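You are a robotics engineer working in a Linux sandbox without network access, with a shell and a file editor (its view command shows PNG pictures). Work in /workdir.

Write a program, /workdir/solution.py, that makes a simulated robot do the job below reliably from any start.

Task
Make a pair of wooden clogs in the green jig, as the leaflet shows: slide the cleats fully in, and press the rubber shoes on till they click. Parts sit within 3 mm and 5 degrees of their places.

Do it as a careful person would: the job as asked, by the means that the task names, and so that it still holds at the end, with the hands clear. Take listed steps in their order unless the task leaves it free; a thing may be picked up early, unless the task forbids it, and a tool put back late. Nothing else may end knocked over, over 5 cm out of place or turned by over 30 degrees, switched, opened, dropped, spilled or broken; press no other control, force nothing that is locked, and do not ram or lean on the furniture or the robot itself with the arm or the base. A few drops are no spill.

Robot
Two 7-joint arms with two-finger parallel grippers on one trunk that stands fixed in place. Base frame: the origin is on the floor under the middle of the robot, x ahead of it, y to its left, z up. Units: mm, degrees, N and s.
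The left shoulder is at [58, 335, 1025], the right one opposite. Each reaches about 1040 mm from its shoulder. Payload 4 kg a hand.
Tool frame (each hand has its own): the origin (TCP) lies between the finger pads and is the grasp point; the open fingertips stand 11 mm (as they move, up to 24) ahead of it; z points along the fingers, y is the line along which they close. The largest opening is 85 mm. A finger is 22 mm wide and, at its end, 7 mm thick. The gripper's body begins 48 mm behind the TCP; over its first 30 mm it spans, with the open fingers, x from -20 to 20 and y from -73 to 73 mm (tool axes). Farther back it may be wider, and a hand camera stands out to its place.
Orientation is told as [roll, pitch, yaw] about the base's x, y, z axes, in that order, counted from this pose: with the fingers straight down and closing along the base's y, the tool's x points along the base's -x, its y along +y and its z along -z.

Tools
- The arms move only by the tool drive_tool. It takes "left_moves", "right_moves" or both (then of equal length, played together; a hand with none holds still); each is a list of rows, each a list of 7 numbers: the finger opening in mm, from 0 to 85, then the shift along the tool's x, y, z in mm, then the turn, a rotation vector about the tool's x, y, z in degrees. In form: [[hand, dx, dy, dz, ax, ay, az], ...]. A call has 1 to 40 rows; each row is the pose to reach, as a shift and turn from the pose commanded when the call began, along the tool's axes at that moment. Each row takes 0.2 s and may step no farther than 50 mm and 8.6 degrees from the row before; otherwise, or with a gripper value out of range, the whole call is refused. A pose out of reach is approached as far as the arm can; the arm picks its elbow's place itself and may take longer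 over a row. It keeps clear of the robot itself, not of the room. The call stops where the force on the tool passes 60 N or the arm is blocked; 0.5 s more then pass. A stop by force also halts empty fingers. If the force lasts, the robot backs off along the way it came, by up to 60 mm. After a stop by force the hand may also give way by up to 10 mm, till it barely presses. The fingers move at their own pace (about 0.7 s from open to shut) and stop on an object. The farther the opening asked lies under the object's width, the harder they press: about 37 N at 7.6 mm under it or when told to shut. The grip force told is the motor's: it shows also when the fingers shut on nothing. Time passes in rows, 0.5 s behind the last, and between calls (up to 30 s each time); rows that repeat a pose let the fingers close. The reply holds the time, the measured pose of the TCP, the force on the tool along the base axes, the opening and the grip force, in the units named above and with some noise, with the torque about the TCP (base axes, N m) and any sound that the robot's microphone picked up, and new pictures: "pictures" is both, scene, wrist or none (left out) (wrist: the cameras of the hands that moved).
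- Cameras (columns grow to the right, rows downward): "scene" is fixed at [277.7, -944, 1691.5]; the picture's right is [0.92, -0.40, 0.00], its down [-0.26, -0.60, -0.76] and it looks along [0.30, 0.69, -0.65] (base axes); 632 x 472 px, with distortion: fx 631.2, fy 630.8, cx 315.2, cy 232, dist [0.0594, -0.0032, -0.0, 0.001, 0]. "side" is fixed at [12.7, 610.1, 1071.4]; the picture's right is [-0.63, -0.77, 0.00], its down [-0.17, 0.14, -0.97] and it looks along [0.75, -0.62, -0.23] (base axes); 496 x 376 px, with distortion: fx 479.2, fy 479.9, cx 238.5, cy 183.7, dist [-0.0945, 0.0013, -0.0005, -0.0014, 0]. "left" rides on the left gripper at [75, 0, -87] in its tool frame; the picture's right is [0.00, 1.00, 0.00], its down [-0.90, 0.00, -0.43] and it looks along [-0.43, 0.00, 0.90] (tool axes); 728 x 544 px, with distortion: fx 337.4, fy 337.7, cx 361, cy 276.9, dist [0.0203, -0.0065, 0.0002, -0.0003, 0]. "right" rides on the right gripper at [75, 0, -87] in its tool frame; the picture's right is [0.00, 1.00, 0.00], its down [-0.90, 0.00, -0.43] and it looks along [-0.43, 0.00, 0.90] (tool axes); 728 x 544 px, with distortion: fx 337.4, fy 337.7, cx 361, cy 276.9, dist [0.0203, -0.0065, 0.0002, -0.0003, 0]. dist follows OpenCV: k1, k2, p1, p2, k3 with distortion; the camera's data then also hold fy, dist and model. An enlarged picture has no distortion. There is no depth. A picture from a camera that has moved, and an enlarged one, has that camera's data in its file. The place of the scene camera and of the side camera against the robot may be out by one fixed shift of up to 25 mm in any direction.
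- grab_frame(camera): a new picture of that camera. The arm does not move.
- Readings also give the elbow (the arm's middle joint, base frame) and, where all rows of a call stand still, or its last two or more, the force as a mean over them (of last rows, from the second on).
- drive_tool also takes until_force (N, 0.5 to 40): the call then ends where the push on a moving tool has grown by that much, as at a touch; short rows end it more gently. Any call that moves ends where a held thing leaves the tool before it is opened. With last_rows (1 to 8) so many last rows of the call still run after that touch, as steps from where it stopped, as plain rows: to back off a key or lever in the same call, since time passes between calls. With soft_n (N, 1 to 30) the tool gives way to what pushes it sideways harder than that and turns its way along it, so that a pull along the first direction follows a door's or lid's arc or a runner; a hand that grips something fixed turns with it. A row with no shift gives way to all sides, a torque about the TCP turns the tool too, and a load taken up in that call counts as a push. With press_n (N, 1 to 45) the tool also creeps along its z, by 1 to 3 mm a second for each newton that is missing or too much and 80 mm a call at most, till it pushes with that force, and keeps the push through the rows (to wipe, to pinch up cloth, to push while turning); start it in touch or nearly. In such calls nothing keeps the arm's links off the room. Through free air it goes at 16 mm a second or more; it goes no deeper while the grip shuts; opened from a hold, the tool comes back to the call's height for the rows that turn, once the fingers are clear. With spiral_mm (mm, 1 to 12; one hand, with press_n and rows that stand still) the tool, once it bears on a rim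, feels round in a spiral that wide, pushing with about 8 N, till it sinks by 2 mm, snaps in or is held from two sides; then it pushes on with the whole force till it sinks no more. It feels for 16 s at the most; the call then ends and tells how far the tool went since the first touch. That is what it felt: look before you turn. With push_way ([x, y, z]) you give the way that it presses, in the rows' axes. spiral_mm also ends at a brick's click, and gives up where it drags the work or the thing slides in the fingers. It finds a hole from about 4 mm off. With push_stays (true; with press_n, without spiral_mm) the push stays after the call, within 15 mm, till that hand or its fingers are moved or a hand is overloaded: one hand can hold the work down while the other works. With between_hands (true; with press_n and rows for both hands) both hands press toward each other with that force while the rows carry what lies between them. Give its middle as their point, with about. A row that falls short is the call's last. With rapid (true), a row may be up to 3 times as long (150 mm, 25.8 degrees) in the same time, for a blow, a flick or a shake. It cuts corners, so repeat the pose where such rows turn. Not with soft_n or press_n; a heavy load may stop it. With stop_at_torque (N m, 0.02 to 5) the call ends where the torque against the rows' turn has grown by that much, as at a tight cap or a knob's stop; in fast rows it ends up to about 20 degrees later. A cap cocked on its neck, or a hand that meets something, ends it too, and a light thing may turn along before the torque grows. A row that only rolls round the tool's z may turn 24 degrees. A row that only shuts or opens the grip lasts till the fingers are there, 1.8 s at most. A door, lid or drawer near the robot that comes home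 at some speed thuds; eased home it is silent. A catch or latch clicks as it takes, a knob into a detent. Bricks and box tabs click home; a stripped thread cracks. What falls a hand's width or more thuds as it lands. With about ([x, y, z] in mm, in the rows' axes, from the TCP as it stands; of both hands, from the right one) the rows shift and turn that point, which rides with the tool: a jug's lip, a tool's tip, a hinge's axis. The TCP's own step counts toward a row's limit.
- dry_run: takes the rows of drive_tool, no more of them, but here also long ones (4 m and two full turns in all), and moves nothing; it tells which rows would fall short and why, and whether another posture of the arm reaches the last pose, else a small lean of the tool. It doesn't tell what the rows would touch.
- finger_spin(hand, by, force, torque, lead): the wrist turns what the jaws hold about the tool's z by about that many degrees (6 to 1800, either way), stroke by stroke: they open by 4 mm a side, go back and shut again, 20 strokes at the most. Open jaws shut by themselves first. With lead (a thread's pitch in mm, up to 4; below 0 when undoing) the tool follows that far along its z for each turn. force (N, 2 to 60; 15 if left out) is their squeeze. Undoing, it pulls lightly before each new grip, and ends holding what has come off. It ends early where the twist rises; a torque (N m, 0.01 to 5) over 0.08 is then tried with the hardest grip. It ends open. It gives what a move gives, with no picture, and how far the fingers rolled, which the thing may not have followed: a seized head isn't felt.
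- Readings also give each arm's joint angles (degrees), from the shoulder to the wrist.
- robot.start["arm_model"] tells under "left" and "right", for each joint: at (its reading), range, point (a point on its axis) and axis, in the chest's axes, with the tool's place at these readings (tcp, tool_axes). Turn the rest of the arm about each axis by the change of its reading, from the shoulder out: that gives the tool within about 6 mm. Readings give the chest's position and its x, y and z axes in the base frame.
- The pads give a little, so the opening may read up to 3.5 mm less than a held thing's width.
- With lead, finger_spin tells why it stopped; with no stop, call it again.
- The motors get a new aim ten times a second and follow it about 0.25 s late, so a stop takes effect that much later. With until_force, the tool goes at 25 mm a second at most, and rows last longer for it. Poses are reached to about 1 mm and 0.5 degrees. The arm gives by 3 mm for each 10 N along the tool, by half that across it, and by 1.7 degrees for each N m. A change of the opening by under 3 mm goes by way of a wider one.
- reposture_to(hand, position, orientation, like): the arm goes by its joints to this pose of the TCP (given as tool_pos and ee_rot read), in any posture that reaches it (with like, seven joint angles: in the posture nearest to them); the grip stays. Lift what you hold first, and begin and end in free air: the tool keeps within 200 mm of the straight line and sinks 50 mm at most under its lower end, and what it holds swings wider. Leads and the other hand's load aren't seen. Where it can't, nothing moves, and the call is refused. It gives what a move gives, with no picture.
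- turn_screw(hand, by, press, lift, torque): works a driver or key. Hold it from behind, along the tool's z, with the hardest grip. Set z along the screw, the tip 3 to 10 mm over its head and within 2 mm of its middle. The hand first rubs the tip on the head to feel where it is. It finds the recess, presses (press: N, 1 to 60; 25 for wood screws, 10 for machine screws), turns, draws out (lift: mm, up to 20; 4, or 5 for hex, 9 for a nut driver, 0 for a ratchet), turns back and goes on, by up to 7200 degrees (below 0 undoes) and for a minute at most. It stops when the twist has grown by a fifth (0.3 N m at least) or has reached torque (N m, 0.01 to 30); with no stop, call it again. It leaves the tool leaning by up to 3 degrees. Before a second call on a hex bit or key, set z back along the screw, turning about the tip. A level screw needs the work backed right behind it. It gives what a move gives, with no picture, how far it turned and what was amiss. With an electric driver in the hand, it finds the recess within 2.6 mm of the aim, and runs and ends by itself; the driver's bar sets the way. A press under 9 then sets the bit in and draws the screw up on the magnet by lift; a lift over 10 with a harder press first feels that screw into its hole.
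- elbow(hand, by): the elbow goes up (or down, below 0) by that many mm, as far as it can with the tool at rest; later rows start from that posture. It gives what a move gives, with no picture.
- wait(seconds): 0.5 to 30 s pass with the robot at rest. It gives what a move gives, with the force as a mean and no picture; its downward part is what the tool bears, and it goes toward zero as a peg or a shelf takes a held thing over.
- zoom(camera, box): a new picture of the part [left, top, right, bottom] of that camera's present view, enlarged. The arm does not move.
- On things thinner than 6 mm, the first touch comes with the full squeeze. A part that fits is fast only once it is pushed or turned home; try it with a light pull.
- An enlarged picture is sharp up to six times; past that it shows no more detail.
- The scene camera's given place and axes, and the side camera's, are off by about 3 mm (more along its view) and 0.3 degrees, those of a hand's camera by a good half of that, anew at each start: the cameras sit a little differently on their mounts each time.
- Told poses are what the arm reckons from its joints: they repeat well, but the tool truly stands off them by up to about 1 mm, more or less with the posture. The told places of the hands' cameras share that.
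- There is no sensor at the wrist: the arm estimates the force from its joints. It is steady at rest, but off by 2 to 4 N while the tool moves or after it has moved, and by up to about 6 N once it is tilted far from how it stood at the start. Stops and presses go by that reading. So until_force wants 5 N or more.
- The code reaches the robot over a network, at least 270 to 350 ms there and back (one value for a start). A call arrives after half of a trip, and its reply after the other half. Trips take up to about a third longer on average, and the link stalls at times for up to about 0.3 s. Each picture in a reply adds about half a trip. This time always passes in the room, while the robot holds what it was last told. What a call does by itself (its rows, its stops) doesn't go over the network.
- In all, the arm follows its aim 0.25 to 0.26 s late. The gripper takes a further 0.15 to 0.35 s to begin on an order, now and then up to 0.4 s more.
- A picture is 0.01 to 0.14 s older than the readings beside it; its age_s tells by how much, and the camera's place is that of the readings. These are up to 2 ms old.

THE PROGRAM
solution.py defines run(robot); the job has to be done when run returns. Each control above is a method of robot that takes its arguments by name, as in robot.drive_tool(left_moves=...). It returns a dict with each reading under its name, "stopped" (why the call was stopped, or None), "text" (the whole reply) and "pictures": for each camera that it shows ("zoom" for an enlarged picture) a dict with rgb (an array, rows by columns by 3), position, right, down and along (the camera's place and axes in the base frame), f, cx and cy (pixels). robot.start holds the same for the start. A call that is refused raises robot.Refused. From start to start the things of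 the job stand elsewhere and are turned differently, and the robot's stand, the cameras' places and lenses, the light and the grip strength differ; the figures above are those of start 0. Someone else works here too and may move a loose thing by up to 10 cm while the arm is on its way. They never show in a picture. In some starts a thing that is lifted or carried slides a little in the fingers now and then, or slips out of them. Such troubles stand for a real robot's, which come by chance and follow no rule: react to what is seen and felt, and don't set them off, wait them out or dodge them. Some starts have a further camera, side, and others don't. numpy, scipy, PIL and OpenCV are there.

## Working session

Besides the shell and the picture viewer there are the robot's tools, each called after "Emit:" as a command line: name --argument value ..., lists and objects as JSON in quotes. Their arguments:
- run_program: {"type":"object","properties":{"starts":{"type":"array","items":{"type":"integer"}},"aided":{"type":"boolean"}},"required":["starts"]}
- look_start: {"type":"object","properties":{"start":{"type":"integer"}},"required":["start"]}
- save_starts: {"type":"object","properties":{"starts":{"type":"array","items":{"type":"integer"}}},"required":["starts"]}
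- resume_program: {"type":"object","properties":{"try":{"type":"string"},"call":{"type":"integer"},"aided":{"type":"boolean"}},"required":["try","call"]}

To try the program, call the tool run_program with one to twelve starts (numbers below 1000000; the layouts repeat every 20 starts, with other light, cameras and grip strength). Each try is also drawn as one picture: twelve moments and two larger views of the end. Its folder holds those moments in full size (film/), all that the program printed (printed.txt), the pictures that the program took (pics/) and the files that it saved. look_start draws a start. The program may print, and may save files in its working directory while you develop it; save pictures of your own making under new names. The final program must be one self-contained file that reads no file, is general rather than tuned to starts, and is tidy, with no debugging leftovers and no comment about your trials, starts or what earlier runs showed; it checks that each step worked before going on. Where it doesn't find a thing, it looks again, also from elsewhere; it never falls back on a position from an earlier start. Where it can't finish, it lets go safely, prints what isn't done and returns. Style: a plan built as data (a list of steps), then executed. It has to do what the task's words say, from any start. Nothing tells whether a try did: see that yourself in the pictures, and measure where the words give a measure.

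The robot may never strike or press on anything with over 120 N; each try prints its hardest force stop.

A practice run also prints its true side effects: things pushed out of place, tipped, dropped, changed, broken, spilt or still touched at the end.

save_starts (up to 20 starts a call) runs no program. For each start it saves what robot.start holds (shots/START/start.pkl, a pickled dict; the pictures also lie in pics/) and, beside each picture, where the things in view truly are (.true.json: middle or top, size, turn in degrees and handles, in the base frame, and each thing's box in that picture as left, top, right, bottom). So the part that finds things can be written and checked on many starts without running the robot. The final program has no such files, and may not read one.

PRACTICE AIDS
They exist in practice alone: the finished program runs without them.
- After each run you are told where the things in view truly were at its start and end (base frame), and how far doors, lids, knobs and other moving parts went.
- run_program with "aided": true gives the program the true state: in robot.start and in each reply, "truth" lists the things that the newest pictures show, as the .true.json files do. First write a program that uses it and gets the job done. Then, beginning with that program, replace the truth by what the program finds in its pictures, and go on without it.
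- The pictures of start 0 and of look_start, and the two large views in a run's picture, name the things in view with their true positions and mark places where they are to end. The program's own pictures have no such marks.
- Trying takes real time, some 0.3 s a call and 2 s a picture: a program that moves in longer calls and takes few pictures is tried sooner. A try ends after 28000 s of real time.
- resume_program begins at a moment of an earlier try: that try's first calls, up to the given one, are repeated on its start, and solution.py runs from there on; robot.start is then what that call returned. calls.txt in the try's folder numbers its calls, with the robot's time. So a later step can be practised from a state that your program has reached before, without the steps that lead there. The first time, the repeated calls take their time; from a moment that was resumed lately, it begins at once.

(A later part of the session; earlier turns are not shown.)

```bash
cd /workdir && ls runs | tail -3 && grep -v -E '^\[[0-9]+\]   (jig|measure|in hand)' runs/014_start100/printed.txt | cut -c1-260 | head -170
```

```text
012_start102
013_start103
014_start100
[8] calibrate 1.0 [ 75.29   1.08 -89.95]
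[9] find jig [706.96 -20.25 737.37   0.07  -0.09  -0.01] 0.88 489
[12] calibrate 1.0 [ 77.35   0.11 -89.2 ]
[13] find jig [707.22 -20.74 738.06  -0.08  -0.17   0.05] 0.91 475
[14] ===== right sole
[15] detect sole [(709.9, -369.9, 748.6, 6.7, 1.0, 218, True)]
[17] detect sole [(709.6, -370.2, 748.5, 6.7, 1.0, 218, True)]
[19] detect sole [(709.3, -370.0, 748.2, 6.7, 1.0, 201, True)]
[21] take 56.0 55.6 [ 0.06 -0.02 -0.48 -0.09 -0.1  -0.05] lean 15
[25] push -0.5 [ 0.13  0.19 13.76] [ 1.6 -1.7  0. ]
[26] down [ 0.13 -0.3   1.46] [ 1.  -2.5 -0.2]
[30] ACCEPT? [-0.13 -0.46  0.95  0.12] 1.4
[31] ===== left sole
[32] detect sole [(736.6, 325.2, 748.4, 3.2, 1.0, 218, True)]
[34] detect sole [(736.1, 325.1, 747.7, 3.2, 1.0, 218, True)]
[36] detect sole [(790.5, 323.9, 748.0, 2.6, 1.0, 202, True)]
[38] detect sole [(790.6, 323.7, 747.9, 2.6, 1.0, 199, True)]
[40] take 56.0 55.6 [ 0.16  0.27 -0.24  0.01 -0.   -0.04] lean 15
[41] NOTE ['stopped in row 10 (left hand): the held thing left the tool; the commanded pose is now the measured one']
left sole: the part slipped out of the fingers
[41] TROUBLE the part slipped out of the fingers
[49]   lying [647.61 212.06 764.48] top [-0.01 -0.    1.  ] 0.97 398 372 False
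[49]   lying [710.15 215.89 763.84] top [ 0.   -0.02 -1.  ] 0.95 414 382 False
[49]   lying [647.61 212.06 764.48] top [-0.01 -0.    1.  ] 0.97 398 372 True
[49]   lying [772.66 219.18 756.35] top [ 0.07  0.02 -1.  ] 0.98 453 443 False
[49]   lying [836.01 222.75 755.58] top [ 0.03  0.01 -1.  ] 0.97 453 439 False
[49]   lying [836.   222.75 755.6 ] top [ 0.03  0.01 -1.  ] 0.97 453 439 True
[49]   lying [786.03 309.16 757.3 ] top [ 0. -0.  1.] 1.0 633 629 False
[49]   lying [890.29  -4.29 766.39] top [-0.65  0.05 -0.76] 0.63 264 108 False
[49]   lying [706.29 -66.77 787.51] top [ 0.   -0.01 -1.  ] 0.87 90 90 False
[49]   lying [873.17  14.06 783.83] top [-0.92 -0.01 -0.4 ] 0.52 450 18 False
[49]   lying [819.83 300.14 781.83] top [-0.52  0.29 -0.81] 0.41 100 -22 True
[55]   lying [786.36 309.04 756.89] top [ 0. -0.  1.] 1.0 654 654 False
[55]   lying [754.21 307.96 799.35] top [ 0.5   0.08 -0.86] 0.17 89 -61 False
[55] retrieve [ 786.33  309.08  748.89   -0.     -0.   -177.43] 0 11 floor 746.8
[58] take 56.0 55.6 [-0.23 -0.7  -0.08  0.18 -0.1   0.06] lean 15
[63] push -0.5 [ 0.36 -0.03 14.07] [-0.6  0.5 -1.3]
[64] down [ 0.59 -0.5   1.17] [-0.9  0.6  1.3]
[68] ACCEPT? [ 0.87 -0.19  1.81  0.27] 1.4
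[69] ===== left near cleat
[70] detect cleat [(711.2, 215.0, 745.9, 3.3, 0.87, 147, True), (647.8, 211.5, 746.1, 3.3, 0.77, 115, True), (648.1, 201.3, 746.5, 2.5, 0.71, 115, False), (712.1, 201.9, 745.0, 3.2, 0.68, 147, False), (710.9, 223.2, 745.3, 3.4, 0.66, 147, False)]
[72] detect cleat [(710.5, 215.8, 747.9, 3.1, 1.0, 104, True), (647.6, 212.3, 748.4, 3.2, 0.99, 136, True)]
[74] detect cleat [(710.7, 215.3, 748.6, 3.1, 0.84, 244, True)]
[76] take 70.1 70.0 [ 0.74  0.08 -0.15 -0.01  0.2   0.04] lean 15
[80] down [ 0.5  74.24 -0.15] [-2.5  1.5  3.7]
[82]   resting [-0.1   0.01 -0.29  0.02 -0.07 -0.04] 0.86 246
[84] ready [ 0.22 74.3   0.13] [-0.5  0.8  1.7]
[85] push 65 [-0.05 65.7   0.02] [-0.3  3.7  1.9]
[86] push 57 [ 0.11 57.9   0.12] [0.5 3.6 2.8]
[87] push 4 [-0.5   3.8   0.11] [0.5 2.6 3.8]
[88] push -4 [-0.03 -0.08 -0.  ] [-2.1  8.7  4.7]
[92] ACCEPT? [0.   0.23 0.3  0.38] 1.4
[93] ===== left far cleat
[94] detect cleat [(647.8, 211.9, 746.0, 3.1, 0.81, 115, True), (648.2, 201.4, 746.0, 2.6, 0.69, 115, False)]
[96] detect cleat [(647.6, 212.1, 747.7, 3.1, 0.97, 104, True)]
[98] detect cleat [(647.7, 211.6, 748.3, 3.2, 0.95, 236, True)]
[100] take 70.1 70.0 [ 0.49 -0.09  0.12 -0.07  0.1  -0.1 ] lean 18
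[104] down [ 0.37 73.4  -0.27] [-0.8 -0.8  2.3]
[106]   resting [ 0.09 -0.01  0.    0.02 -0.21  0.02] 0.73 246
[107] ready [ 0.11 73.78 -0.03] [-0.4 -1.9  1.1]
[108] push 65 [ 0.23 66.52  0.18] [-0.1  3.4  2.2]
[109] push 57 [ 0.83 57.75 -0.02] [-0.4  1.5  1.6]
[110] push 4 [ 0.05  4.62 -0.  ] [-0.3  3.4  4. ]
[111] push -4 [ 0.56 -0.67  0.1 ] [-3.1  7.4  4.3]
[115] ACCEPT? [ 0.02 -0.24  0.39  0.38] 1.4
[116] ===== right near cleat
[117] detect cleat [(665.6, -266.3, 745.0, 6.4, 0.88, 115, True), (602.1, -273.0, 745.6, 5.6, 0.77, 104, True), (666.6, -277.8, 746.2, 6.4, 0.67, 104, False), (600.4, -260.2, 745.6, 6.5, 0.72, 104, False), (598.9, -248.1, 745.4, 7.4, 0.74, 104, False)]
[119] detect cleat [(665.1, -266.8, 746.0, 6.7, 0.94, 136, True), (602.6, -273.8, 748.0, 6.7, 1.0, 136, True), (663.7, -253.5, 747.0, 7.1, 0.68, 136, False)]
[121] detect cleat [(665.1, -266.3, 748.7, 6.7, 0.95, 246, True)]
[123] take 70.1 70.0 [-0.19 -0.02 -0.26  0.   -0.   -0.01] lean 15
[124] NOTE ['stopped in row 9 (right hand): the held thing left the tool; the commanded pose is now the measured one']
right near cleat: the part slipped out of the fingers
[124] TROUBLE the part slipped out of the fingers
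[132]   lying [706.73 -68.   771.37] top [-0.  0.  1.] 1.0 596 596 True
[132]   lying [894.14 -40.67 764.29] top [-0.65 -0.07 -0.76] 0.57 264 64 False
[132]   lying [700.23   3.09 798.47] top [ 0.02  0.7  -0.71] 0.3 106 -20 True
[132]   lying [ 790.58 -251.98  754.8 ] top [ 0.03  0.01 -1.  ] 0.95 468 438 False
[132]   lying [ 727.34 -259.29  755.5 ] top [ 0.04  0.01 -1.  ] 0.96 426 400 False
[132]   lying [ 790.58 -251.98  754.8 ] top [ 0.03  0.01 -1.  ] 0.95 468 438 True
[132]   lying [ 602.56 -274.03  763.87] top [-0. -0.  1.] 0.97 441 405 False
[132]   lying [ 665.33 -266.83  762.85] top [ 0.    0.01 -1.  ] 0.96 414 380 False
[132]   lying [ 600.98 -270.82  783.93] top [-0.43 -0.04  0.9 ] 0.63 368 128 False
[132]   lying [ 657.2  -267.5   773.58] top [ 0.97  0.14 -0.19] 0.65 350 110 True
[132]   lying [ 602.56 -274.03  763.86] top [-0. -0.  1.] 0.97 441 405 True
[135] NOTE ['right hand out of reach, approached as far as the arm can: row 9 (row 9: joint 4 at its end (1 is at the shoulder); short by 8.0 mm and 3.0 degrees)']
[138]   lying [ 602.22 -274.29  763.79] top [-0. -0.  1.] 0.91 694 540 False
[138]   lying [ 598.98 -256.07  760.74] top [ 0.11  0.99 -0.  ] 0.33 573 -151 True
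[144]   lying [ 665.1  -266.82  765.07] top [0. 0. 1.] 0.89 695 505 False
[144]   lying [ 667.13 -285.93  766.86] top [ 0.12 -0.99  0.01] 0.29 573 -273 True
[144] retrieve [ 665.1  -266.86  749.07    0.      0.      6.73] 0 11 floor 747.2
[144] retrieve [ 602.25 -274.27  747.79    0.      0.      6.69] 0 11 floor 747.2
[147] take 70.1 70.0 [ 0.2  -0.22  0.02 -0.21  0.1   0.03] lean 15
[152] down [ 0.29 73.52  0.15] [-0.3 -3.   5.5]
[154]   resting [-0.04  0.01 -0.22 -0.01 -0.13  0.01] 0.86 246
[157] ready [-0.15 74.23 -0.08] [-1.5 -0.9  3.8]
[158] push 65 [ 0.23 65.13  0.02] [-1.  -4.9  3.2]
[159] push 57 [ 0.28 57.33  0.12] [ 0.8 -2.9  4.6]
[160] push 4 [-0.04  3.93  0.01] [ 1.9 -3.   4.4]
[161] push -4 [ 0.29 -0.04  0.1 ] [ -0.8 -10.3   6.4]
[165] ACCEPT? [0.14 0.13 0.02 0.21] 1.4
[166] ===== right far cleat
[167] detect cleat [(601.8, -273.8, 746.0, 6.2, 0.85, 115, True)]
[169] detect cleat [(602.6, -274.0, 748.1, 6.3, 0.89, 136, True)]
[171] detect cleat [(602.1, -273.7, 748.6, 6.6, 0.96, 244, True)]
[173] take 70.1 70.0 [ 0.    0.28 -0.06 -0.05 -0.1  -0.17] lean 15
[175]   turned? [ 0.54 -0.   -0.12  0.03 -0.12 -0.08] 0.65 246
[177] down [ 0.61 74.07  0.1 ] [-0.4 -2.7  5.6]
[179]   turned? [ 0.02  0.06 -0.06  0.05 -0.11 -0.02] 0.65 246
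[179]   resting [-0.2   0.05 -0.68  0.07 -0.22 -0.06] 0.87 246
[179] ready [-0.11 74.33  0.02] [ 1.1 -2.4  4.7]
[180] push 65 [ 0.17 65.13 -0.09] [ 1.3 -4.5  3.9]
[181] push 57 [-0.05 56.48 -0.09] [ 1.8 -3.2  4.3]
[182] push 4 [ 0.21  3.32 -0.2 ] [ 0.  -3.4  1.9]
[183] push -4 [0.14 0.1  0.1 ] [-1.  -8.8  5.3]
[187] ACCEPT? [0.08 0.15 0.18 0.3 ] 1.4
[188] ===== right near shoe
[189] detect shoe [(727.8, -259.2, 748.9, 6.6, 1.0, 141, True), (790.6, -251.9, 748.4, 6.6, 1.0, 141, True), (726.3, -246.2, 748.9, 6.6, 0.66, 146, False), (789.5, -238.4, 747.6, 6.5, 0.66, 146, False), (791.7, -261.2, 748.3, 6.6, 0.66, 141, False)]
[191] detect shoe [(789.6, -251.4, 748.2, 6.7, 0.93, 104, True), (727.7, -258.8, 748.8, 6.7, 1.0, 104, True), (788.0, -237.7, 747.7, 6.8, 0.7, 104, False), (726.2, -245.2, 749.0, 6.6, 0.7, 127, False)]
[193] detect shoe [(727.6, -259.2, 747.5, 6.7, 1.0, 141, True), (789.9, -251.8, 747.8, 6.7, 1.0, 104, True), (788.4, -239.3, 747.1, 6.7, 0.72, 104, False)]
[195] take 75.5 76.0 [-0.04  0.43  0.16 -0.07  0.   -0.1 ] lean 15
[198] ready [ 0.22  0.31 11.41] [ 0.7 -0.8  0.1]
[199] NOTE ['heard: snap']
[199] press [-0.61 -0.01 -1.19] [-0.1 -2.2  5. ] True
[200] press [-0.38  0.02 -1.47] [-1.1 -1.2 13.6] True
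[204] ACCEPT? [ 0.15  0.04 -1.28  1.07] 1.4
[205] ===== right far shoe
[206] detect shoe [(790.4, -252.1, 748.1, 6.7, 1.0, 146, True), (789.1, -238.7, 747.5, 6.7, 0.68, 146, False), (791.7, -261.9, 747.7, 6.7, 0.69, 141, False)]
[208] detect shoe [(790.2, -251.5, 747.9, 6.6, 0.95, 141, True), (788.1, -237.4, 745.5, 6.4, 0.66, 141, False)]
[210] detect shoe [(790.0, -251.9, 747.8, 6.5, 1.0, 141, True), (788.2, -239.1, 746.8, 6.5, 0.69, 141, False)]
[212] take 75.5 76.0 [-0.03  0.43 -0.29  0.15 -0.   -0.19] lean 15
[215] ready [ 0.13  0.26 10.42] [ 0.1 -3.2  0.3]
[216] press [0.24 0.24 0.02] [ 0.1 -2.6  2.9] False
[217] NOTE ['heard: snap']
[217] press [-0.25  0.28 -0.97] [-1.1 -3.1  9.2] True
[221] ACCEPT? [ 0.22  0.05 -1.24  1.64] 1.4
[222] ===== left near shoe
[223] detect shoe [(836.2, 223.3, 747.9, 3.1, 0.97, 146, True), (773.1, 219.9, 748.5, 3.3, 1.0, 146, True), (837.4, 209.9, 747.0, 3.1, 0.67, 146, False), (773.4, 226.0, 747.3, 3.3, 0.69, 146, False)]
[225] detect shoe [(773.5, 219.3, 747.7, 3.3, 1.0, 104, True), (835.9, 222.7, 748.8, 3.1, 1.0, 104, True), (836.8, 203.8, 750.0, 3.0, 0.71, 104, False)]
[227] detect shoe [(835.7, 222.4, 748.1, 3.1, 0.88, 104, True), (773.2, 218.9, 747.8, 3.3, 0.99, 141, True), (836.3, 209.7, 748.4, 3.0, 0.65, 104, False)]
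[229] take 75.5 76.0 [ 0.2   0.46 -0.31 -0.14 -0.1   0.16] lean 15
[237] ready [-0.21 -0.16 11.45] [ 0.7  0.6 -0.3]
[238] NOTE ['heard: snap']
[238] press [-0.35 -0.17 -1.35] [-1.1  1.3  3.4] True
[239] press [-0.48 -0.36 -1.63] [ 0.2  1.5 11.9] True
[243] ACCEPT? [ 0.03 -0.09 -1.01  1.1 ] 1.4
[244] ===== left far shoe
[245] detect shoe [(837.1, 223.0, 747.4, 3.1, 0.94, 146, True), (475.4, 190.3, 748.5, -0.3, 0.68, 142, False)]
[247] detect shoe [(836.1, 222.8, 747.7, 3.3, 1.0, 104, True), (837.1, 201.9, 746.2, 3.2, 0.7, 104, False)]
[249] detect shoe [(836.4, 222.5, 747.6, 3.2, 1.0, 104, True)]
[251] take 75.5 76.0 [ 0.38  0.25 -0.45 -0.31  0.2   0.04] lean 21
[254] ready [-0.1  -0.38 11.05] [-1.1  0.4  0.3]
[255] press [ 0.24 -0.74 -0.14] [-0.7  0.7  4.4] False
[256] NOTE ['heard: snap']
[256] press [-0.12 -0.17 -1.32] [0.1 0.1 8.4] True
[260] ACCEPT? [-0.46  0.01 -1.19  1.04] 1.4
Both clogs are finished.
```

View /workdir/runs/014_start100/film.png

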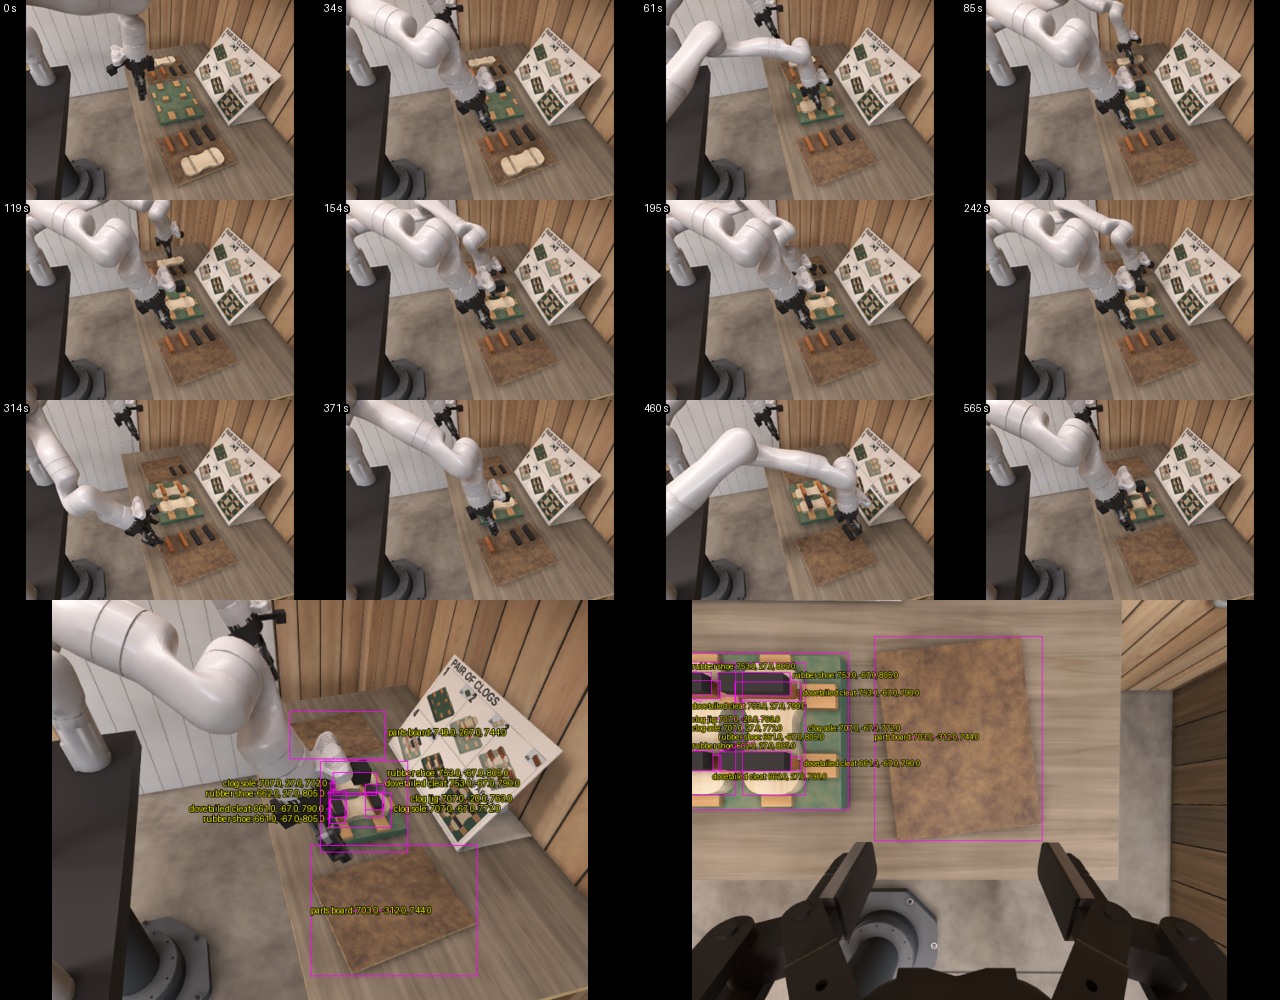

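Emit:
run_program --starts '[104,105,106,107,108,109]'

```text
start 104: the program ran to its end; ended at 759 s after 379 calls; force stops 0; side effects: none; picture: runs/015_start104/film.png
truly, at the start (base frame, mm): clog sole middle [703.0, 326.0, 757.0], turned -96.0 degrees; dovetailed cleat middle [598.0, 228.0, 765.0], turned -96.0 degrees; dovetailed cleat middle [661.0, 222.0, 765.0], turned -96.0 degrees; clog sole middle [676.0, -395.0, 757.0], turned -109.0 degrees; dovetailed cleat middle [621.0, -261.0, 765.0], turned -109.0 degrees; dovetailed cleat middle [681.0, -282.0, 765.0], turned -109.0 degrees; rubber shoe middle [724.0, 216.0, 755.0], turned -96.0 degrees; rubber shoe middle [787.0, 210.0, 755.0], turned -96.0 degrees; rubber shoe middle [740.0, -303.0, 755.0], turned -109.0 degrees; rubber shoe middle [800.0, -323.0, 755.0], turned -109.0 degrees; parts board middle [698.0, 269.0, 744.0], turned -96.0 degrees; parts board middle [695.0, -340.0, 744.0], turned -109.0 degrees; clog jig middle [707.0, -20.0, 763.0], turned -90.0 degrees
truly, at the end (base frame, mm): clog sole middle [708.0, 27.0, 772.0], turned -90.0 degrees; dovetailed cleat middle [754.0, 27.0, 790.0], turned -90.0 degrees; dovetailed cleat middle [662.0, 27.0, 790.0], turned -90.0 degrees; clog sole middle [708.0, -67.0, 772.0], turned -90.0 degrees; dovetailed cleat middle [662.0, -67.0, 790.0], turned -90.0 degrees; dovetailed cleat middle [754.0, -67.0, 790.0], turned -90.0 degrees; rubber shoe middle [724.0, 216.0, 755.0], turned -96.0 degrees; rubber shoe middle [787.0, 210.0, 755.0], turned -96.0 degrees; rubber shoe middle [759.0, -65.0, 812.0], turned -89.0 degrees; rubber shoe middle [662.0, -67.0, 805.0], turned -90.0 degrees; parts board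 middle [695.0, -340.0, 744.0], turned -109.0 degrees; parts board middle [698.0, 269.0, 744.0], turned -96.0 degrees; clog jig middle [707.0, -20.0, 763.0], turned -90.0 degrees
E the shoe does not go over its cleat
[335] set down [ 0.88  0.35 -1.67  0.21 -0.   -0.08] [0.6 1.  0.1]
[344]   jig [708.15 -20.37 738.46  -0.1   -0.15  -0.07] 0.92 375
[344]   lying [877.61 -70.95 784.04] top [ 0.26 -0.09 -0.96] 0.27 80 -28 False
[344]   lying [714.35 -45.   795.62] top [-0.12 -0.19 -0.98] 0.38 90 -12 False
[344]   lying [868.53 -67.16 808.19] top [ 0.87  0.25 -0.43] 0.21 29 -5 False
[344]   lying [759.37   2.87 789.24] top [-0.48  0.   -0.88] 0.53 284 98 True
[344]   lying [756.15 -65.55 812.76] top [ 0.03  0.01 -1.  ] 0.81 453 279 False
[344]   lying [662.04 -67.85 804.53] top [ 0.02 -0.01 -1.  ] 0.93 347 299 True
[344]   lying [756.78 -65.51 811.35] top [-0.16  0.02  0.99] 0.78 341 173 True
[350]   lying [756.51 -65.16 812.01] top [-0.02 -0.    1.  ] 0.95 408 378 False
[350] retrieve [ 756.65  -65.15  805.51   -0.     -0.   -179.36] 0 10 floor 747.5
[353] take 75.6 76.0 [ 0.43  0.12  0.14 -0.24 -0.    0.13] lean 18
[356]   in hand [-0.21  0.13 -1.25  0.03  0.    0.06] 0.8 141
[356]   jig [706.61 -20.56 738.2   -0.08   0.01   0.01] 0.83 220
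[356]   measure cleat [ 46.83 -47.27  34.45   0.    -0.01   0.04] 0.85 180
[358] ready [-0.19  0.05 11.26] [ 2.2  0.4 -0.4]
[359] press [1.09 0.04 6.68] [ 0.5  1.7 11.3] False
[360] press [ 1.53 -0.76  6.4 ] [ 0.8  1.  18.3] False
right far shoe: the shoe does not go over its cleat
[361] TROUBLE the shoe does not go over its cleat
[363]   in hand [0.01 0.02 0.03 0.02 0.   0.05] 0.81 141
[363]   jig [706.36 -20.44 738.2   -0.05   0.02  -0.01] 0.86 221
[363]   measure cleat [ 46.82 -47.12  34.52  -0.     0.     0.13] 0.86 180
[364] ready [ 0.87  0.21 10.53] [2.2 2.3 0. ]
[365] press [ 1.92 -0.45  6.86] [ 1.5  1.9 10. ] False
[366] press [ 2.26 -1.05  6.68] [ 1.2  0.2 17.6] False
right far shoe: the shoe does not go over its cleat
[367] TROUBLE the shoe does not go over its cleat
[369]   in hand [-0.35 -0.34 -0.87  0.01 -0.   -0.07] 0.81 141
[369]   jig [706.38 -20.34 738.37  -0.06   0.02   0.02] 0.88 221
[369]   measure cleat [ 46.88 -47.03  34.53   0.    -0.01  -0.13] 0.91 180
[370] ready [-0.65 -0.01 11.11] [ 0.3  0.3 -1.9]
[371] press [ 0.54 -0.48  5.63] [-0.4  0.9  7. ] False
[372] press [ 0.88 -0.78  5.45] [ 0.9  0.8 13.7] False
right far shoe: the shoe does not go over its cleat
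[373] TROUBLE the shoe does not go over its cleat
Giving up: the shoe does not go over its cleat
[375] set down [ 0.69  0.11 -2.07 -0.13 -0.39  0.14] [1.8 2.5 0. ]
Not done: right far shoe, left near shoe, left far shoe

start 105: the program ran to its end; ended at 449 s after 232 calls; force stops 0; side effects: none; picture: runs/015_start105/film.png
truly, at the start (base frame, mm): clog sole middle [671.0, 325.0, 757.0], turned -80.0 degrees; dovetailed cleat middle [596.0, 202.0, 765.0], turned -80.0 degrees; dovetailed cleat middle [658.0, 213.0, 765.0], turned -80.0 degrees; clog sole middle [716.0, -356.0, 757.0], turned -82.0 degrees; dovetailed cleat middle [607.0, -263.0, 765.0], turned -82.0 degrees; dovetailed cleat middle [669.0, -254.0, 765.0], turned -82.0 degrees; rubber shoe middle [720.0, 224.0, 755.0], turned -80.0 degrees; rubber shoe middle [782.0, 236.0, 755.0], turned -80.0 degrees; rubber shoe middle [731.0, -245.0, 755.0], turned -82.0 degrees; rubber shoe middle [794.0, -236.0, 755.0], turned -82.0 degrees; parts board middle [681.0, 268.0, 744.0], turned -80.0 degrees; clog jig middle [707.0, -20.0, 763.0], turned -90.0 degrees
truly, at the end (base frame, mm): clog sole middle [707.0, 27.0, 772.0], turned -90.0 degrees; dovetailed cleat middle [754.0, 27.0, 790.0], turned -89.0 degrees; dovetailed cleat middle [662.0, 27.0, 790.0], turned -90.0 degrees; clog sole middle [708.0, -67.0, 772.0], turned -90.0 degrees; dovetailed cleat middle [662.0, -67.0, 790.0], turned -90.0 degrees; dovetailed cleat middle [754.0, -67.0, 790.0], turned -90.0 degrees; rubber shoe middle [662.0, 27.0, 805.0], turned -90.0 degrees; rubber shoe middle [754.0, 27.0, 805.0], turned -89.0 degrees; rubber shoe middle [662.0, -67.0, 805.0], turned -90.0 degrees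; rubber shoe middle [754.0, -67.0, 805.0], turned -90.0 degrees; parts board middle [681.0, 268.0, 744.0], turned -80.0 degrees; parts board middle [708.0, -299.0, 744.0], turned -82.0 degrees; clog jig middle [707.0, -20.0, 763.0], turned -90.0 degrees
.54   0.01   0.01  -0.34] 0.74 180
[190] ready [ 0.27 -0.09 10.73] [ 0.   0.5 -0.5]
[191] NOTE ['heard: snap']
[191] press [-0.21  0.54 -1.07] [-1.1 -0.7  1.9] True
[192] press [-0.44  0.52 -1.25] [ 0.8 -0.7  7.5] True
[196]   jig [706.68 -19.59 738.92   0.02   0.04  -0.1 ] 0.94 213
[196]   measure shoe [ 46.55 -47.13  57.5   -0.06  -0.89  -0.02] 1.0 141
[196] ACCEPT? [-0.25  0.07 -1.24  0.95] 1.4
[197] ===== left near shoe
[198] detect shoe [(780.9, 236.1, 748.4, 10.3, 0.96, 146, True), (719.0, 225.1, 749.1, 10.3, 1.0, 146, True), (783.6, 222.6, 748.0, 10.2, 0.68, 146, False), (721.5, 212.6, 748.5, 10.4, 0.66, 146, False), (780.4, 241.7, 747.6, 10.3, 0.7, 146, False)]
[200] detect shoe [(719.5, 223.9, 748.7, 10.3, 0.99, 104, True), (781.2, 235.1, 748.6, 10.5, 0.82, 104, True)]
[202] detect shoe [(719.6, 224.0, 747.7, 10.2, 0.97, 141, True), (781.9, 235.2, 747.8, 10.4, 0.91, 104, True), (783.0, 223.7, 753.4, 10.1, 0.69, 104, False)]
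[204] take 75.6 76.0 [-0.35  0.19  0.45 -0.1  -0.3   0.02] lean 15
[206]   in hand [-0.25  0.07 -0.7   0.    0.   -0.02] 0.83 141
[206]   jig [706.08 -20.24 738.05   0.08   0.08   0.02] 0.87 166
[206]   measure cleat [-46.17  47.13  34.96  -0.     0.01   0.18] 0.91 180
[207] ready [ 0.25  0.05 11.24] [ 1.1 -2.3 -1.8]
[208] NOTE ['heard: snap']
[208] press [ 0.37 -0.4  -0.96] [-0.3 -0.7 -1.2] True
[209] press [ 0.3  -0.43 -1.24] [-0.5  0.9  8.7] True
[213]   jig [705.94 -19.91 737.9    0.01   0.13   0.05] 0.82 315
[213]   measure shoe [-45.55  47.02  57.68   0.2   -0.04   0.05] 0.97 141
[213] ACCEPT? [ 0.62 -0.12 -1.48  0.24] 1.4
[214] ===== left far shoe
[215] detect shoe [(781.5, 236.1, 747.4, 10.3, 0.9, 146, True), (784.0, 222.8, 747.1, 10.0, 0.67, 146, False)]
[217] detect shoe [(781.2, 235.2, 747.6, 10.4, 1.0, 104, True)]
[219] detect shoe [(781.4, 235.1, 747.6, 10.3, 0.95, 141, True)]
[221] take 75.6 76.0 [ 0.2  -0.12 -0.53 -0.22  0.   -0.26] lean 18
[223]   in hand [ 0.12  0.1  -0.25 -0.08  0.   -0.29] 0.79 141
[223]   jig [706.03 -20.15 738.14   0.13   0.07  -0.05] 0.82 208
[223]   measure cleat [46.51 47.3  35.2   0.   -0.    0.55] 0.86 180
[225] ready [ 0.01 -0.33 10.82] [ 0.7 -0.6 -1.6]
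[226] press [ 0.07  0.21 -0.58] [ 2.2 -1.2 -0.1] False
[227] NOTE ['heard: snap']
[227] press [ 0.2  -0.03 -1.77] [-0.8  0.4  6.4] True
[231]   jig [706.15 -20.18 738.78   0.05   0.07   0.03] 0.82 207
[231]   measure shoe [46.33 47.09 57.73  0.04 -0.77  0.64] 1.0 141
[231] ACCEPT? [-0.19 -0.2  -1.67  0.77] 1.4
Both clogs are finished.

start 106: the program ran to its end; ended at 441 s after 226 calls; force stops 0; side effects: none; picture: runs/015_start106/film.png
truly, at the start (base frame, mm): clog sole middle [739.0, 322.0, 757.0], turned -104.0 degrees; dovetailed cleat middle [621.0, 239.0, 765.0], turned -104.0 degrees; dovetailed cleat middle [682.0, 224.0, 765.0], turned -104.0 degrees; clog sole middle [693.0, -384.0, 757.0], turned -102.0 degrees; dovetailed cleat middle [623.0, -258.0, 765.0], turned -102.0 degrees; dovetailed cleat middle [685.0, -272.0, 765.0], turned -102.0 degrees; rubber shoe middle [744.0, 209.0, 755.0], turned -104.0 degrees; rubber shoe middle [805.0, 195.0, 755.0], turned -104.0 degrees; rubber shoe middle [746.0, -285.0, 755.0], turned -102.0 degrees; rubber shoe middle [808.0, -299.0, 755.0], turned -102.0 degrees; clog jig middle [707.0, -20.0, 763.0], turned -90.0 degrees; parts board middle [725.0, 265.0, 744.0], turned -104.0 degrees; parts board middle [705.0, -328.0, 744.0], turned -102.0 degrees
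truly, at the end (base frame, mm): clog sole middle [707.0, 27.0, 772.0], turned -90.0 degrees; dovetailed cleat middle [754.0, 27.0, 790.0], turned -90.0 degrees; dovetailed cleat middle [662.0, 27.0, 790.0], turned -90.0 degrees; clog sole middle [707.0, -67.0, 772.0], turned -90.0 degrees; dovetailed cleat middle [753.0, -67.0, 790.0], turned -90.0 degrees; dovetailed cleat middle [661.0, -67.0, 790.0], turned -90.0 degrees; rubber shoe middle [662.0, 27.0, 805.0], turned -90.0 degrees; rubber shoe middle [754.0, 27.0, 805.0], turned -90.0 degrees; rubber shoe middle [661.0, -67.0, 805.0], turned -90.0 degrees; rubber shoe middle [753.0, -67.0, 805.0], turned -90.0 degrees; parts board middle [705.0, -327.0, 744.0], turned -102.0 degrees; parts board middle [725.0, 265.0, 744.0], turned -104.0 degrees; clog jig middle [707.0, -20.0, 763.0], turned -90.0 degrees
snap']
[183] press [ 0.23 -0.15 -1.12] [-1.9 -1.4  8. ] True
[187]   jig [706.84 -20.05 738.82   0.02  -0.02  -0.01] 0.85 228
[187]   measure shoe [ 45.85 -47.25  57.9   -0.12  -1.48  -0.09] 1.0 141
[187] ACCEPT? [-0.02 -0.05 -1.38  1.49] 1.4
[188] ===== left near shoe
[189] detect shoe [(804.8, 194.9, 747.7, -13.6, 0.92, 141, True), (737.0, 209.2, 747.9, -23.2, 1.0, 141, True), (731.9, 197.4, 747.9, -23.3, 0.77, 141, False), (808.8, 209.5, 747.1, -13.7, 0.66, 141, False)]
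[191] detect shoe [(736.6, 209.3, 746.9, -23.2, 0.93, 104, True), (805.0, 195.1, 748.8, -13.6, 0.96, 104, True), (731.7, 197.6, 747.1, -23.2, 0.72, 104, False), (743.5, 225.0, 747.6, -23.0, 0.66, 104, False)]
[193] detect shoe [(736.2, 209.2, 747.5, -23.3, 0.93, 141, True), (804.3, 194.8, 748.0, -13.7, 1.0, 104, True), (741.8, 221.9, 747.8, -23.3, 0.68, 141, False), (730.4, 195.9, 747.3, -23.2, 0.71, 141, False)]
[195] take 75.7 76.0 [ 0.31 -0.09 -0.48 -0.14  0.   -0.21] lean 15
[197]   in hand [ 0.36  0.18 -0.04 -0.05 -0.01 -0.11] 0.92 141
[197]   jig [706.62 -20.07 738.09   0.16  -0.03   0.03] 0.93 168
[197]   measure cleat [-46.29  47.1   34.99   0.    -0.     0.04] 0.89 180
[201] ready [ 0.05  0.24 10.31] [-0.4 -1.4 -0.4]
[202] NOTE ['heard: snap']
[202] press [-0.03  0.15 -1.01] [-1.2 -0.9  2.6] True
[203] press [-0.16  0.01 -1.28] [ 0.7 -0.8 10.1] True
[207]   jig [706.55 -20.24 738.11   0.09  -0.04  -0.01] 0.87 317
[207]   measure shoe [-46.08  47.05  58.16   0.    -1.04   0.15] 1.0 141
[207] ACCEPT? [ 0.21 -0.04 -1.03  1.05] 1.4
[208] ===== left far shoe
[209] detect shoe [(805.3, 195.4, 747.8, -13.5, 0.97, 141, True)]
[211] detect shoe [(804.2, 195.1, 747.2, -13.6, 0.98, 104, True), (800.7, 180.8, 747.0, -13.5, 0.69, 104, False), (807.9, 209.7, 748.3, -13.6, 0.7, 104, False)]
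[213] detect shoe [(804.4, 194.6, 747.2, -13.8, 0.97, 141, True)]
[215] take 75.7 76.0 [ 0.74  0.48 -0.3  -0.12  0.   -0.26] lean 18
[217]   in hand [ 0.03  0.15  0.23 -0.01  0.   -0.03] 0.87 141
[217]   jig [706.44 -20.1  737.84   0.16   0.06  -0.01] 0.82 206
[217]   measure cleat [46.08 47.03 35.04 -0.    0.    0.12] 0.95 180
[219] ready [ 0.33 -0.27 10.37] [-0.1 -1.2  0.6]
[220] press [ 0.37 -0.3   0.08] [ 0.2 -2.7  3.7] False
[221] NOTE ['heard: snap']
[221] press [ 0.27 -0.33 -0.91] [-0.8 -0.4  9.4] True
[225]   jig [706.75 -20.27 738.26   0.15   0.    -0.01] 0.88 215
[225]   measure shoe [46.59 47.08 58.25 -0.07 -1.03  0.04] 1.0 141
[225] ACCEPT? [ 0.51  0.05 -0.99  1.04] 1.4
Both clogs are finished.

start 107: the program ran to its end; ended at 534 s after 258 calls; force stops 0; side effects: none; picture: runs/015_start107/film.png
truly, at the start (base frame, mm): clog sole middle [673.0, 314.0, 757.0], turned -85.0 degrees; dovetailed cleat middle [588.0, 198.0, 765.0], turned -85.0 degrees; dovetailed cleat middle [651.0, 203.0, 765.0], turned -85.0 degrees; clog sole middle [658.0, -373.0, 757.0], turned -93.0 degrees; dovetailed cleat middle [569.0, -260.0, 765.0], turned -93.0 degrees; dovetailed cleat middle [632.0, -264.0, 765.0], turned -93.0 degrees; rubber shoe middle [713.0, 209.0, 755.0], turned -85.0 degrees; rubber shoe middle [776.0, 215.0, 755.0], turned -85.0 degrees; rubber shoe middle [695.0, -267.0, 755.0], turned -93.0 degrees; rubber shoe middle [758.0, -270.0, 755.0], turned -93.0 degrees; parts board middle [662.0, -315.0, 744.0], turned -93.0 degrees; parts board middle [678.0, 256.0, 744.0], turned -85.0 degrees; clog jig middle [707.0, -20.0, 763.0], turned -90.0 degrees
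truly, at the end (base frame, mm): clog sole middle [707.0, 27.0, 772.0], turned -90.0 degrees; dovetailed cleat middle [661.0, 27.0, 790.0], turned -90.0 degrees; dovetailed cleat middle [754.0, 27.0, 790.0], turned -90.0 degrees; clog sole middle [708.0, -67.0, 772.0], turned -90.0 degrees; dovetailed cleat middle [662.0, -68.0, 790.0], turned -90.0 degrees; dovetailed cleat middle [754.0, -67.0, 790.0], turned -90.0 degrees; rubber shoe middle [661.0, 27.0, 805.0], turned -90.0 degrees; rubber shoe middle [754.0, 27.0, 805.0], turned -90.0 degrees; rubber shoe middle [662.0, -68.0, 805.0], turned -90.0 degrees; rubber shoe middle [754.0, -67.0, 805.0], turned -90.0 degrees; parts board middle [662.0, -315.0, 744.0], turned -93.0 degrees; parts board middle [678.0, 256.0, 744.0], turned -85.0 degrees; clog jig middle [707.0, -20.0, 763.0], turned -90.0 degrees
at [ 46.53 -46.96  34.67   0.    -0.01   0.03] 0.94 180
[217] ready [-0.21 -0.32 11.01] [-1.2  2.1 -0.8]
[218] NOTE ['heard: snap']
[218] press [-0.31 -0.3  -0.6 ] [-1.  -1.7  2.4] True
[219] press [-0.35 -0.14 -1.08] [ 0.5 -1.3  9. ] True
[223]   jig [707.29 -20.49 739.11  -0.09  -0.    -0.05] 0.93 221
[223]   measure shoe [ 46.3  -47.    57.76   0.01  -1.2    0.28] 1.0 141
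[223] ACCEPT? [-0.23  0.04 -1.11  1.23] 1.4
[224] ===== left near shoe
[225] detect shoe [(775.7, 215.0, 748.6, 5.3, 0.89, 146, True), (712.8, 209.6, 749.7, 5.3, 0.94, 146, False), (777.3, 201.3, 747.8, 5.1, 0.71, 146, False), (714.2, 197.2, 748.9, 5.4, 0.67, 146, False), (712.8, 209.7, 749.9, 5.3, 0.96, 146, True)]
[227] detect shoe [(712.7, 209.3, 747.9, 5.3, 1.0, 104, True), (775.1, 214.9, 749.3, 5.6, 0.82, 104, True)]
[229] detect shoe [(713.0, 208.9, 747.8, 5.2, 1.0, 141, True), (775.9, 214.7, 748.1, 5.4, 0.8, 104, True), (776.2, 203.2, 752.3, 5.2, 0.68, 104, False)]
[231] take 75.5 76.0 [-0.31 -0.34 -0.12  0.01 -0.1  -0.04] lean 15
[233]   in hand [-0.95  0.28 -0.82 -0.05 -0.01 -0.12] 0.97 141
[233]   jig [706.74 -20.18 738.23   0.11  -0.02   0.07] 0.91 163
[233]   measure cleat [-45.61  47.24  35.19  -0.     0.01  -0.09] 0.86 180
[234] ready [-0.09  0.28 10.61] [0.1 0.8 0.6]
[235] press [ 0.    0.16 -0.79] [-1.9  0.1  3.4] False
[236] NOTE ['heard: snap']
[236] press [-0.66  0.02 -1.97] [-0.1  1.  10. ] True
[240]   jig [706.62 -20.08 738.36   0.07   0.08   0.1 ] 0.89 317
[240]   measure shoe [-46.11  47.2   57.92  -0.06  -1.36  -0.13] 1.0 141
[240] ACCEPT? [-0.5  -0.04 -1.47  1.36] 1.4
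[241] ===== left far shoe
[242] detect shoe [(775.7, 215.6, 748.1, 5.3, 0.89, 146, True), (777.2, 202.1, 747.6, 5.2, 0.66, 146, False)]
[244] detect shoe [(775.6, 214.8, 747.9, 5.2, 1.0, 104, True)]
[246] detect shoe [(775.5, 214.7, 747.4, 5.2, 0.99, 141, True)]
[248] take 75.5 76.0 [ 0.77  0.   -0.17 -0.07  0.   -0.1 ] lean 18
[250]   in hand [ 0.11  0.02 -0.06 -0.04  0.01 -0.13] 0.8 141
[250]   jig [706.38 -19.96 738.24   0.1    0.04  -0.06] 0.81 214
[250]   measure cleat [46.64 47.04 34.9   0.   -0.01  0.06] 0.96 180
[251] ready [-0.12  0.11 11.07] [0.1 0.8 1.4]
[252] press [ 0.32 -0.11 -0.03] [-0.4  1.8  4.6] False
[253] NOTE ['heard: snap']
[253] press [-0.04 -0.08 -1.21] [-0.4  0.   9.8] True
[257]   jig [706.7  -20.19 738.76   0.08   0.     0.01] 0.88 210
[257]   measure shoe [46.33 47.1  57.67  0.   -0.73 -0.05] 1.0 141
[257] ACCEPT? [-0.32  0.06 -1.43  0.74] 1.4
Both clogs are finished.

start 108: the program ran to its end; ended at 462 s after 233 calls; force stops 0; side effects: none; picture: runs/015_start108/film.png
truly, at the start (base frame, mm): clog sole middle [710.0, 327.0, 757.0], turned -89.0 degrees; dovetailed cleat middle [617.0, 218.0, 765.0], turned -89.0 degrees; dovetailed cleat middle [680.0, 218.0, 765.0], turned -89.0 degrees; clog sole middle [688.0, -380.0, 757.0], turned -100.0 degrees; dovetailed cleat middle [613.0, -257.0, 765.0], turned -100.0 degrees; dovetailed cleat middle [675.0, -268.0, 765.0], turned -100.0 degrees; rubber shoe middle [743.0, 219.0, 755.0], turned -89.0 degrees; rubber shoe middle [806.0, 220.0, 755.0], turned -89.0 degrees; rubber shoe middle [737.0, -279.0, 755.0], turned -100.0 degrees; rubber shoe middle [799.0, -289.0, 755.0], turned -100.0 degrees; parts board middle [698.0, -323.0, 744.0], turned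 -100.0 degrees; clog jig middle [707.0, -20.0, 763.0], turned -90.0 degrees
truly, at the end (base frame, mm): clog sole middle [707.0, 27.0, 772.0], turned -90.0 degrees; dovetailed cleat middle [753.0, 27.0, 790.0], turned -90.0 degrees; dovetailed cleat middle [662.0, 27.0, 790.0], turned -90.0 degrees; clog sole middle [708.0, -67.0, 772.0], turned -90.0 degrees; dovetailed cleat middle [662.0, -67.0, 790.0], turned -90.0 degrees; dovetailed cleat middle [754.0, -67.0, 790.0], turned -90.0 degrees; rubber shoe middle [662.0, 27.0, 805.0], turned -90.0 degrees; rubber shoe middle [753.0, 27.0, 805.0], turned -90.0 degrees; rubber shoe middle [662.0, -67.0, 805.0], turned -90.0 degrees; rubber shoe middle [754.0, -67.0, 805.0], turned -90.0 degrees; parts board middle [698.0, -323.0, 744.0], turned -100.0 degrees; parts board middle [711.0, 269.0, 744.0], turned -89.0 degrees; clog jig middle [707.0, -20.0, 763.0], turned -90.0 degrees
1   0.    -0.02] 0.79 214
[188]   measure cleat [ 46.63 -47.2   34.64   0.     0.    -0.2 ] 0.93 180
[189] ready [ 0.19  0.17 11.4 ] [ 1.8  1.3 -1.1]
[190] NOTE ['heard: snap']
[190] press [-0.31  0.27 -1.1 ] [-0.1  1.   3.3] True
[191] press [-0.3   0.2  -1.39] [-0.9 -1.8 11.2] True
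[195]   jig [706.8  -19.18 739.07   0.1   -0.06  -0.05] 0.89 213
[195]   measure shoe [ 46.35 -47.2   57.13   0.02  -1.62   0.04] 0.98 141
[195] ACCEPT? [-0.28 -0.01 -1.71  1.64] 1.4
[196] ===== left near shoe
[197] detect shoe [(741.3, 218.9, 748.7, 0.8, 1.0, 146, True), (804.3, 219.6, 748.3, 0.6, 1.0, 146, True), (740.8, 221.4, 749.9, 0.8, 0.83, 146, False)]
[199] detect shoe [(742.4, 219.4, 748.0, 0.8, 1.0, 104, True), (804.7, 220.1, 748.1, 0.6, 0.83, 104, True), (804.9, 206.5, 747.5, 0.5, 0.7, 104, False), (805.0, 200.2, 747.2, 0.8, 0.65, 104, False)]
[201] detect shoe [(742.1, 219.0, 747.4, 0.6, 0.98, 141, True), (805.3, 219.8, 747.5, 0.8, 0.99, 104, True), (804.6, 208.4, 752.2, 0.8, 0.67, 104, False)]
[203] take 75.6 76.0 [ 0.49 -0.03 -0.24 -0.05  0.3   0.2 ] lean 15
[205]   in hand [-0.12  0.04 -0.16  0.06 -0.01  0.19] 0.85 141
[205]   jig [706.77 -20.13 738.11   0.03   0.03   0.08] 0.91 157
[205]   measure cleat [-45.87  47.32  35.05  -0.    -0.     0.31] 0.9 180
[206] ready [-0.09 -0.13 11.12] [ 0.5 -0.2  1.8]
[207] NOTE ['heard: snap']
[207] press [-0.06 -0.25 -1.28] [ 0.6 -0.8  4.5] True
[208] press [-0.05 -0.28 -1.57] [ 0.3  1.7 11.4] True
[212]   jig [706.6  -20.03 738.31   0.02   0.05   0.02] 0.89 313
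[212]   measure shoe [-45.57  47.1   57.94  -0.07  -1.3    0.47] 1.0 141
[212] ACCEPT? [ 0.3  -0.22 -1.31  1.31] 1.4
[213] ===== left far shoe
[214] detect shoe [(805.0, 220.2, 748.3, 0.9, 0.94, 146, True)]
[216] detect shoe [(804.9, 220.2, 747.5, 0.8, 1.0, 104, True)]
[218] detect shoe [(805.2, 219.8, 747.6, 0.7, 0.99, 141, True)]
[220] take 75.6 76.0 [ 0.03 -0.08 -0.16 -0.05  0.1  -0.15] lean 18
[222]   in hand [ 0.12 -0.   -0.21 -0.01  0.   -0.13] 0.83 141
[222]   jig [706.67 -20.36 738.24  -0.05   0.11   0.02] 0.8 208
[222]   measure cleat [46.64 47.22 34.96  0.   -0.    0.32] 0.91 180
[226] ready [-0.14  0.24 11.26] [-0.1 -1.8  1.3]
[227] NOTE ['heard: snap']
[227] press [-0.22  0.19 -0.84] [0.5 0.4 4.6] True
[228] press [-0.35  0.16 -1.01] [-0.5  0.8 11.9] True
[232]   jig [706.42 -20.42 738.2    0.06   0.07   0.04] 0.94 198
[232]   measure shoe [46.25 47.27 57.81 -0.03 -0.83  0.38] 0.99 141
[232] ACCEPT? [-0.38  0.05 -1.35  0.83] 1.4
Both clogs are finished.

start 109: the program ran to its end; ended at 449 s after 239 calls; force stops 0; side effects: none; picture: runs/015_start109/film.png
truly, at the start (base frame, mm): clog sole middle [669.0, 302.0, 757.0], turned -85.0 degrees; dovetailed cleat middle [585.0, 186.0, 765.0], turned -85.0 degrees; dovetailed cleat middle [648.0, 192.0, 765.0], turned -85.0 degrees; clog sole middle [714.0, -343.0, 757.0], turned -96.0 degrees; dovetailed cleat middle [632.0, -225.0, 765.0], turned -96.0 degrees; dovetailed cleat middle [695.0, -232.0, 765.0], turned -96.0 degrees; rubber shoe middle [710.0, 198.0, 755.0], turned -85.0 degrees; rubber shoe middle [773.0, 204.0, 755.0], turned -85.0 degrees; rubber shoe middle [757.0, -239.0, 755.0], turned -96.0 degrees; rubber shoe middle [820.0, -246.0, 755.0], turned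 -96.0 degrees; parts board middle [675.0, 245.0, 744.0], turned -85.0 degrees; clog jig middle [707.0, -20.0, 763.0], turned -90.0 degrees
truly, at the end (base frame, mm): clog sole middle [707.0, 27.0, 772.0], turned -90.0 degrees; dovetailed cleat middle [661.0, 27.0, 790.0], turned -90.0 degrees; dovetailed cleat middle [753.0, 27.0, 790.0], turned -90.0 degrees; clog sole middle [707.0, -67.0, 772.0], turned -90.0 degrees; dovetailed cleat middle [753.0, -67.0, 790.0], turned -90.0 degrees; dovetailed cleat middle [661.0, -67.0, 790.0], turned -90.0 degrees; rubber shoe middle [753.0, 27.0, 805.0], turned -90.0 degrees; rubber shoe middle [661.0, 27.0, 805.0], turned -90.0 degrees; rubber shoe middle [753.0, -67.0, 805.0], turned -90.0 degrees; rubber shoe middle [661.0, -67.0, 805.0], turned -90.0 degrees; parts board middle [675.0, 245.0, 744.0], turned -85.0 degrees; parts board middle [721.0, -285.0, 744.0], turned -96.0 degrees; clog jig middle [707.0, -20.0, 763.0], turned -90.0 degrees
6   0.07] 0.84 216
[188]   measure cleat [ 45.37 -47.04  34.91   0.    -0.     0.04] 0.96 180
[191] ready [-0.38 -0.04 11.31] [ 1.2 -1.5  1.6]
[192] press [ 0.06 -0.46 -0.38] [ 1.  -1.6  4. ] False
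[193] NOTE ['heard: snap']
[193] press [-0.13  0.24 -1.27] [-0.4 -1.1 11. ] True
[197]   jig [706.14 -19.03 739.8   -0.11  -0.     0.11] 0.92 222
[197]   measure shoe [ 45.58 -47.2   57.7   -0.05  -1.58   0.16] 1.0 141
[197] ACCEPT? [ 0.2   0.16 -1.41  1.59] 1.4
[198] ===== left near shoe
[199] detect shoe [(773.1, 205.8, 749.8, 5.2, 0.9, 146, True), (710.4, 200.2, 750.8, 5.4, 0.89, 146, True), (774.4, 193.1, 749.3, 5.2, 0.66, 146, False), (711.9, 187.7, 749.7, 5.6, 0.7, 146, False), (710.1, 206.1, 749.8, 5.4, 0.65, 146, False)]
[201] detect shoe [(710.7, 198.5, 748.7, 5.4, 1.0, 141, True), (773.1, 204.4, 748.5, 5.4, 1.0, 104, True)]
[203] detect shoe [(772.9, 204.1, 748.0, 5.4, 0.95, 141, True)]
[205] take 75.7 76.0 [ 0.14  0.22 -0.26  0.09  0.1   0.02] lean 15
[207]   in hand [-0.29  0.14 -0.65 -0.04 -0.01 -0.12] 0.93 141
[207]   jig [706.99 -20.17 738.49   0.21  -0.06  -0.06] 0.85 162
[207]   measure cleat [-46.24  47.16  35.29  -0.01   0.    -0.16] 0.94 180
[211] ready [ 0.32  0.4  11.41] [-1.7 -0.6 -1. ]
[212] press [ 0.24 -0.15 -0.89] [-1.3 -1.2  2.9] False
[213] NOTE ['heard: snap']
[213] press [ 0.01  0.01 -2.08] [-2.9  1.1 10.1] True
[217]   jig [706.94 -19.89 738.25   0.14  -0.04  -0.04] 0.88 315
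[217]   measure shoe [-45.94  47.06  58.14   0.04  -1.5    0.04] 1.0 141
[217] ACCEPT? [ 0.3  -0.1  -1.35  1.51] 1.4
[218] ===== left far shoe
[219] detect shoe [(710.5, 199.3, 749.7, 5.3, 0.86, 146, False), (712.1, 186.7, 748.3, 5.5, 0.67, 146, False), (710.4, 199.5, 750.0, 5.3, 0.93, 146, True)]
[221] detect shoe [(710.5, 198.3, 749.1, 5.4, 1.0, 104, True)]
[223] detect shoe [(710.4, 197.9, 748.0, 5.3, 0.99, 141, True)]
[225] take 75.7 76.0 [ 0.64  0.04 -0.62 -0.08 -0.2  -0.05] lean 18
[227]   in hand [ 0.   -0.01 -0.16 -0.    0.   -0.03] 0.88 141
[227]   jig [706.84 -19.83 738.2    0.16   0.04  -0.11] 0.85 206
[227]   measure cleat [45.89 47.07 35.08  0.   -0.    0.4 ] 0.91 180
[232] ready [-0.38  0.31 10.29] [-3.5  0.1  0.8]
[233] press [ 0.26 -0.46  0.1 ] [-0.1 -0.8  2.5] False
[234] NOTE ['heard: snap']
[234] press [-0.07 -0.29 -0.89] [-1.8  1.5  9.5] True
[238]   jig [706.99 -19.75 738.7    0.19   0.02  -0.11] 0.95 217
[238]   measure shoe [45.86 47.14 58.1  -0.1  -1.23  0.27] 1.0 141
[238] ACCEPT? [-0.03  0.07 -1.18  1.24] 1.4
Both clogs are finished.
```

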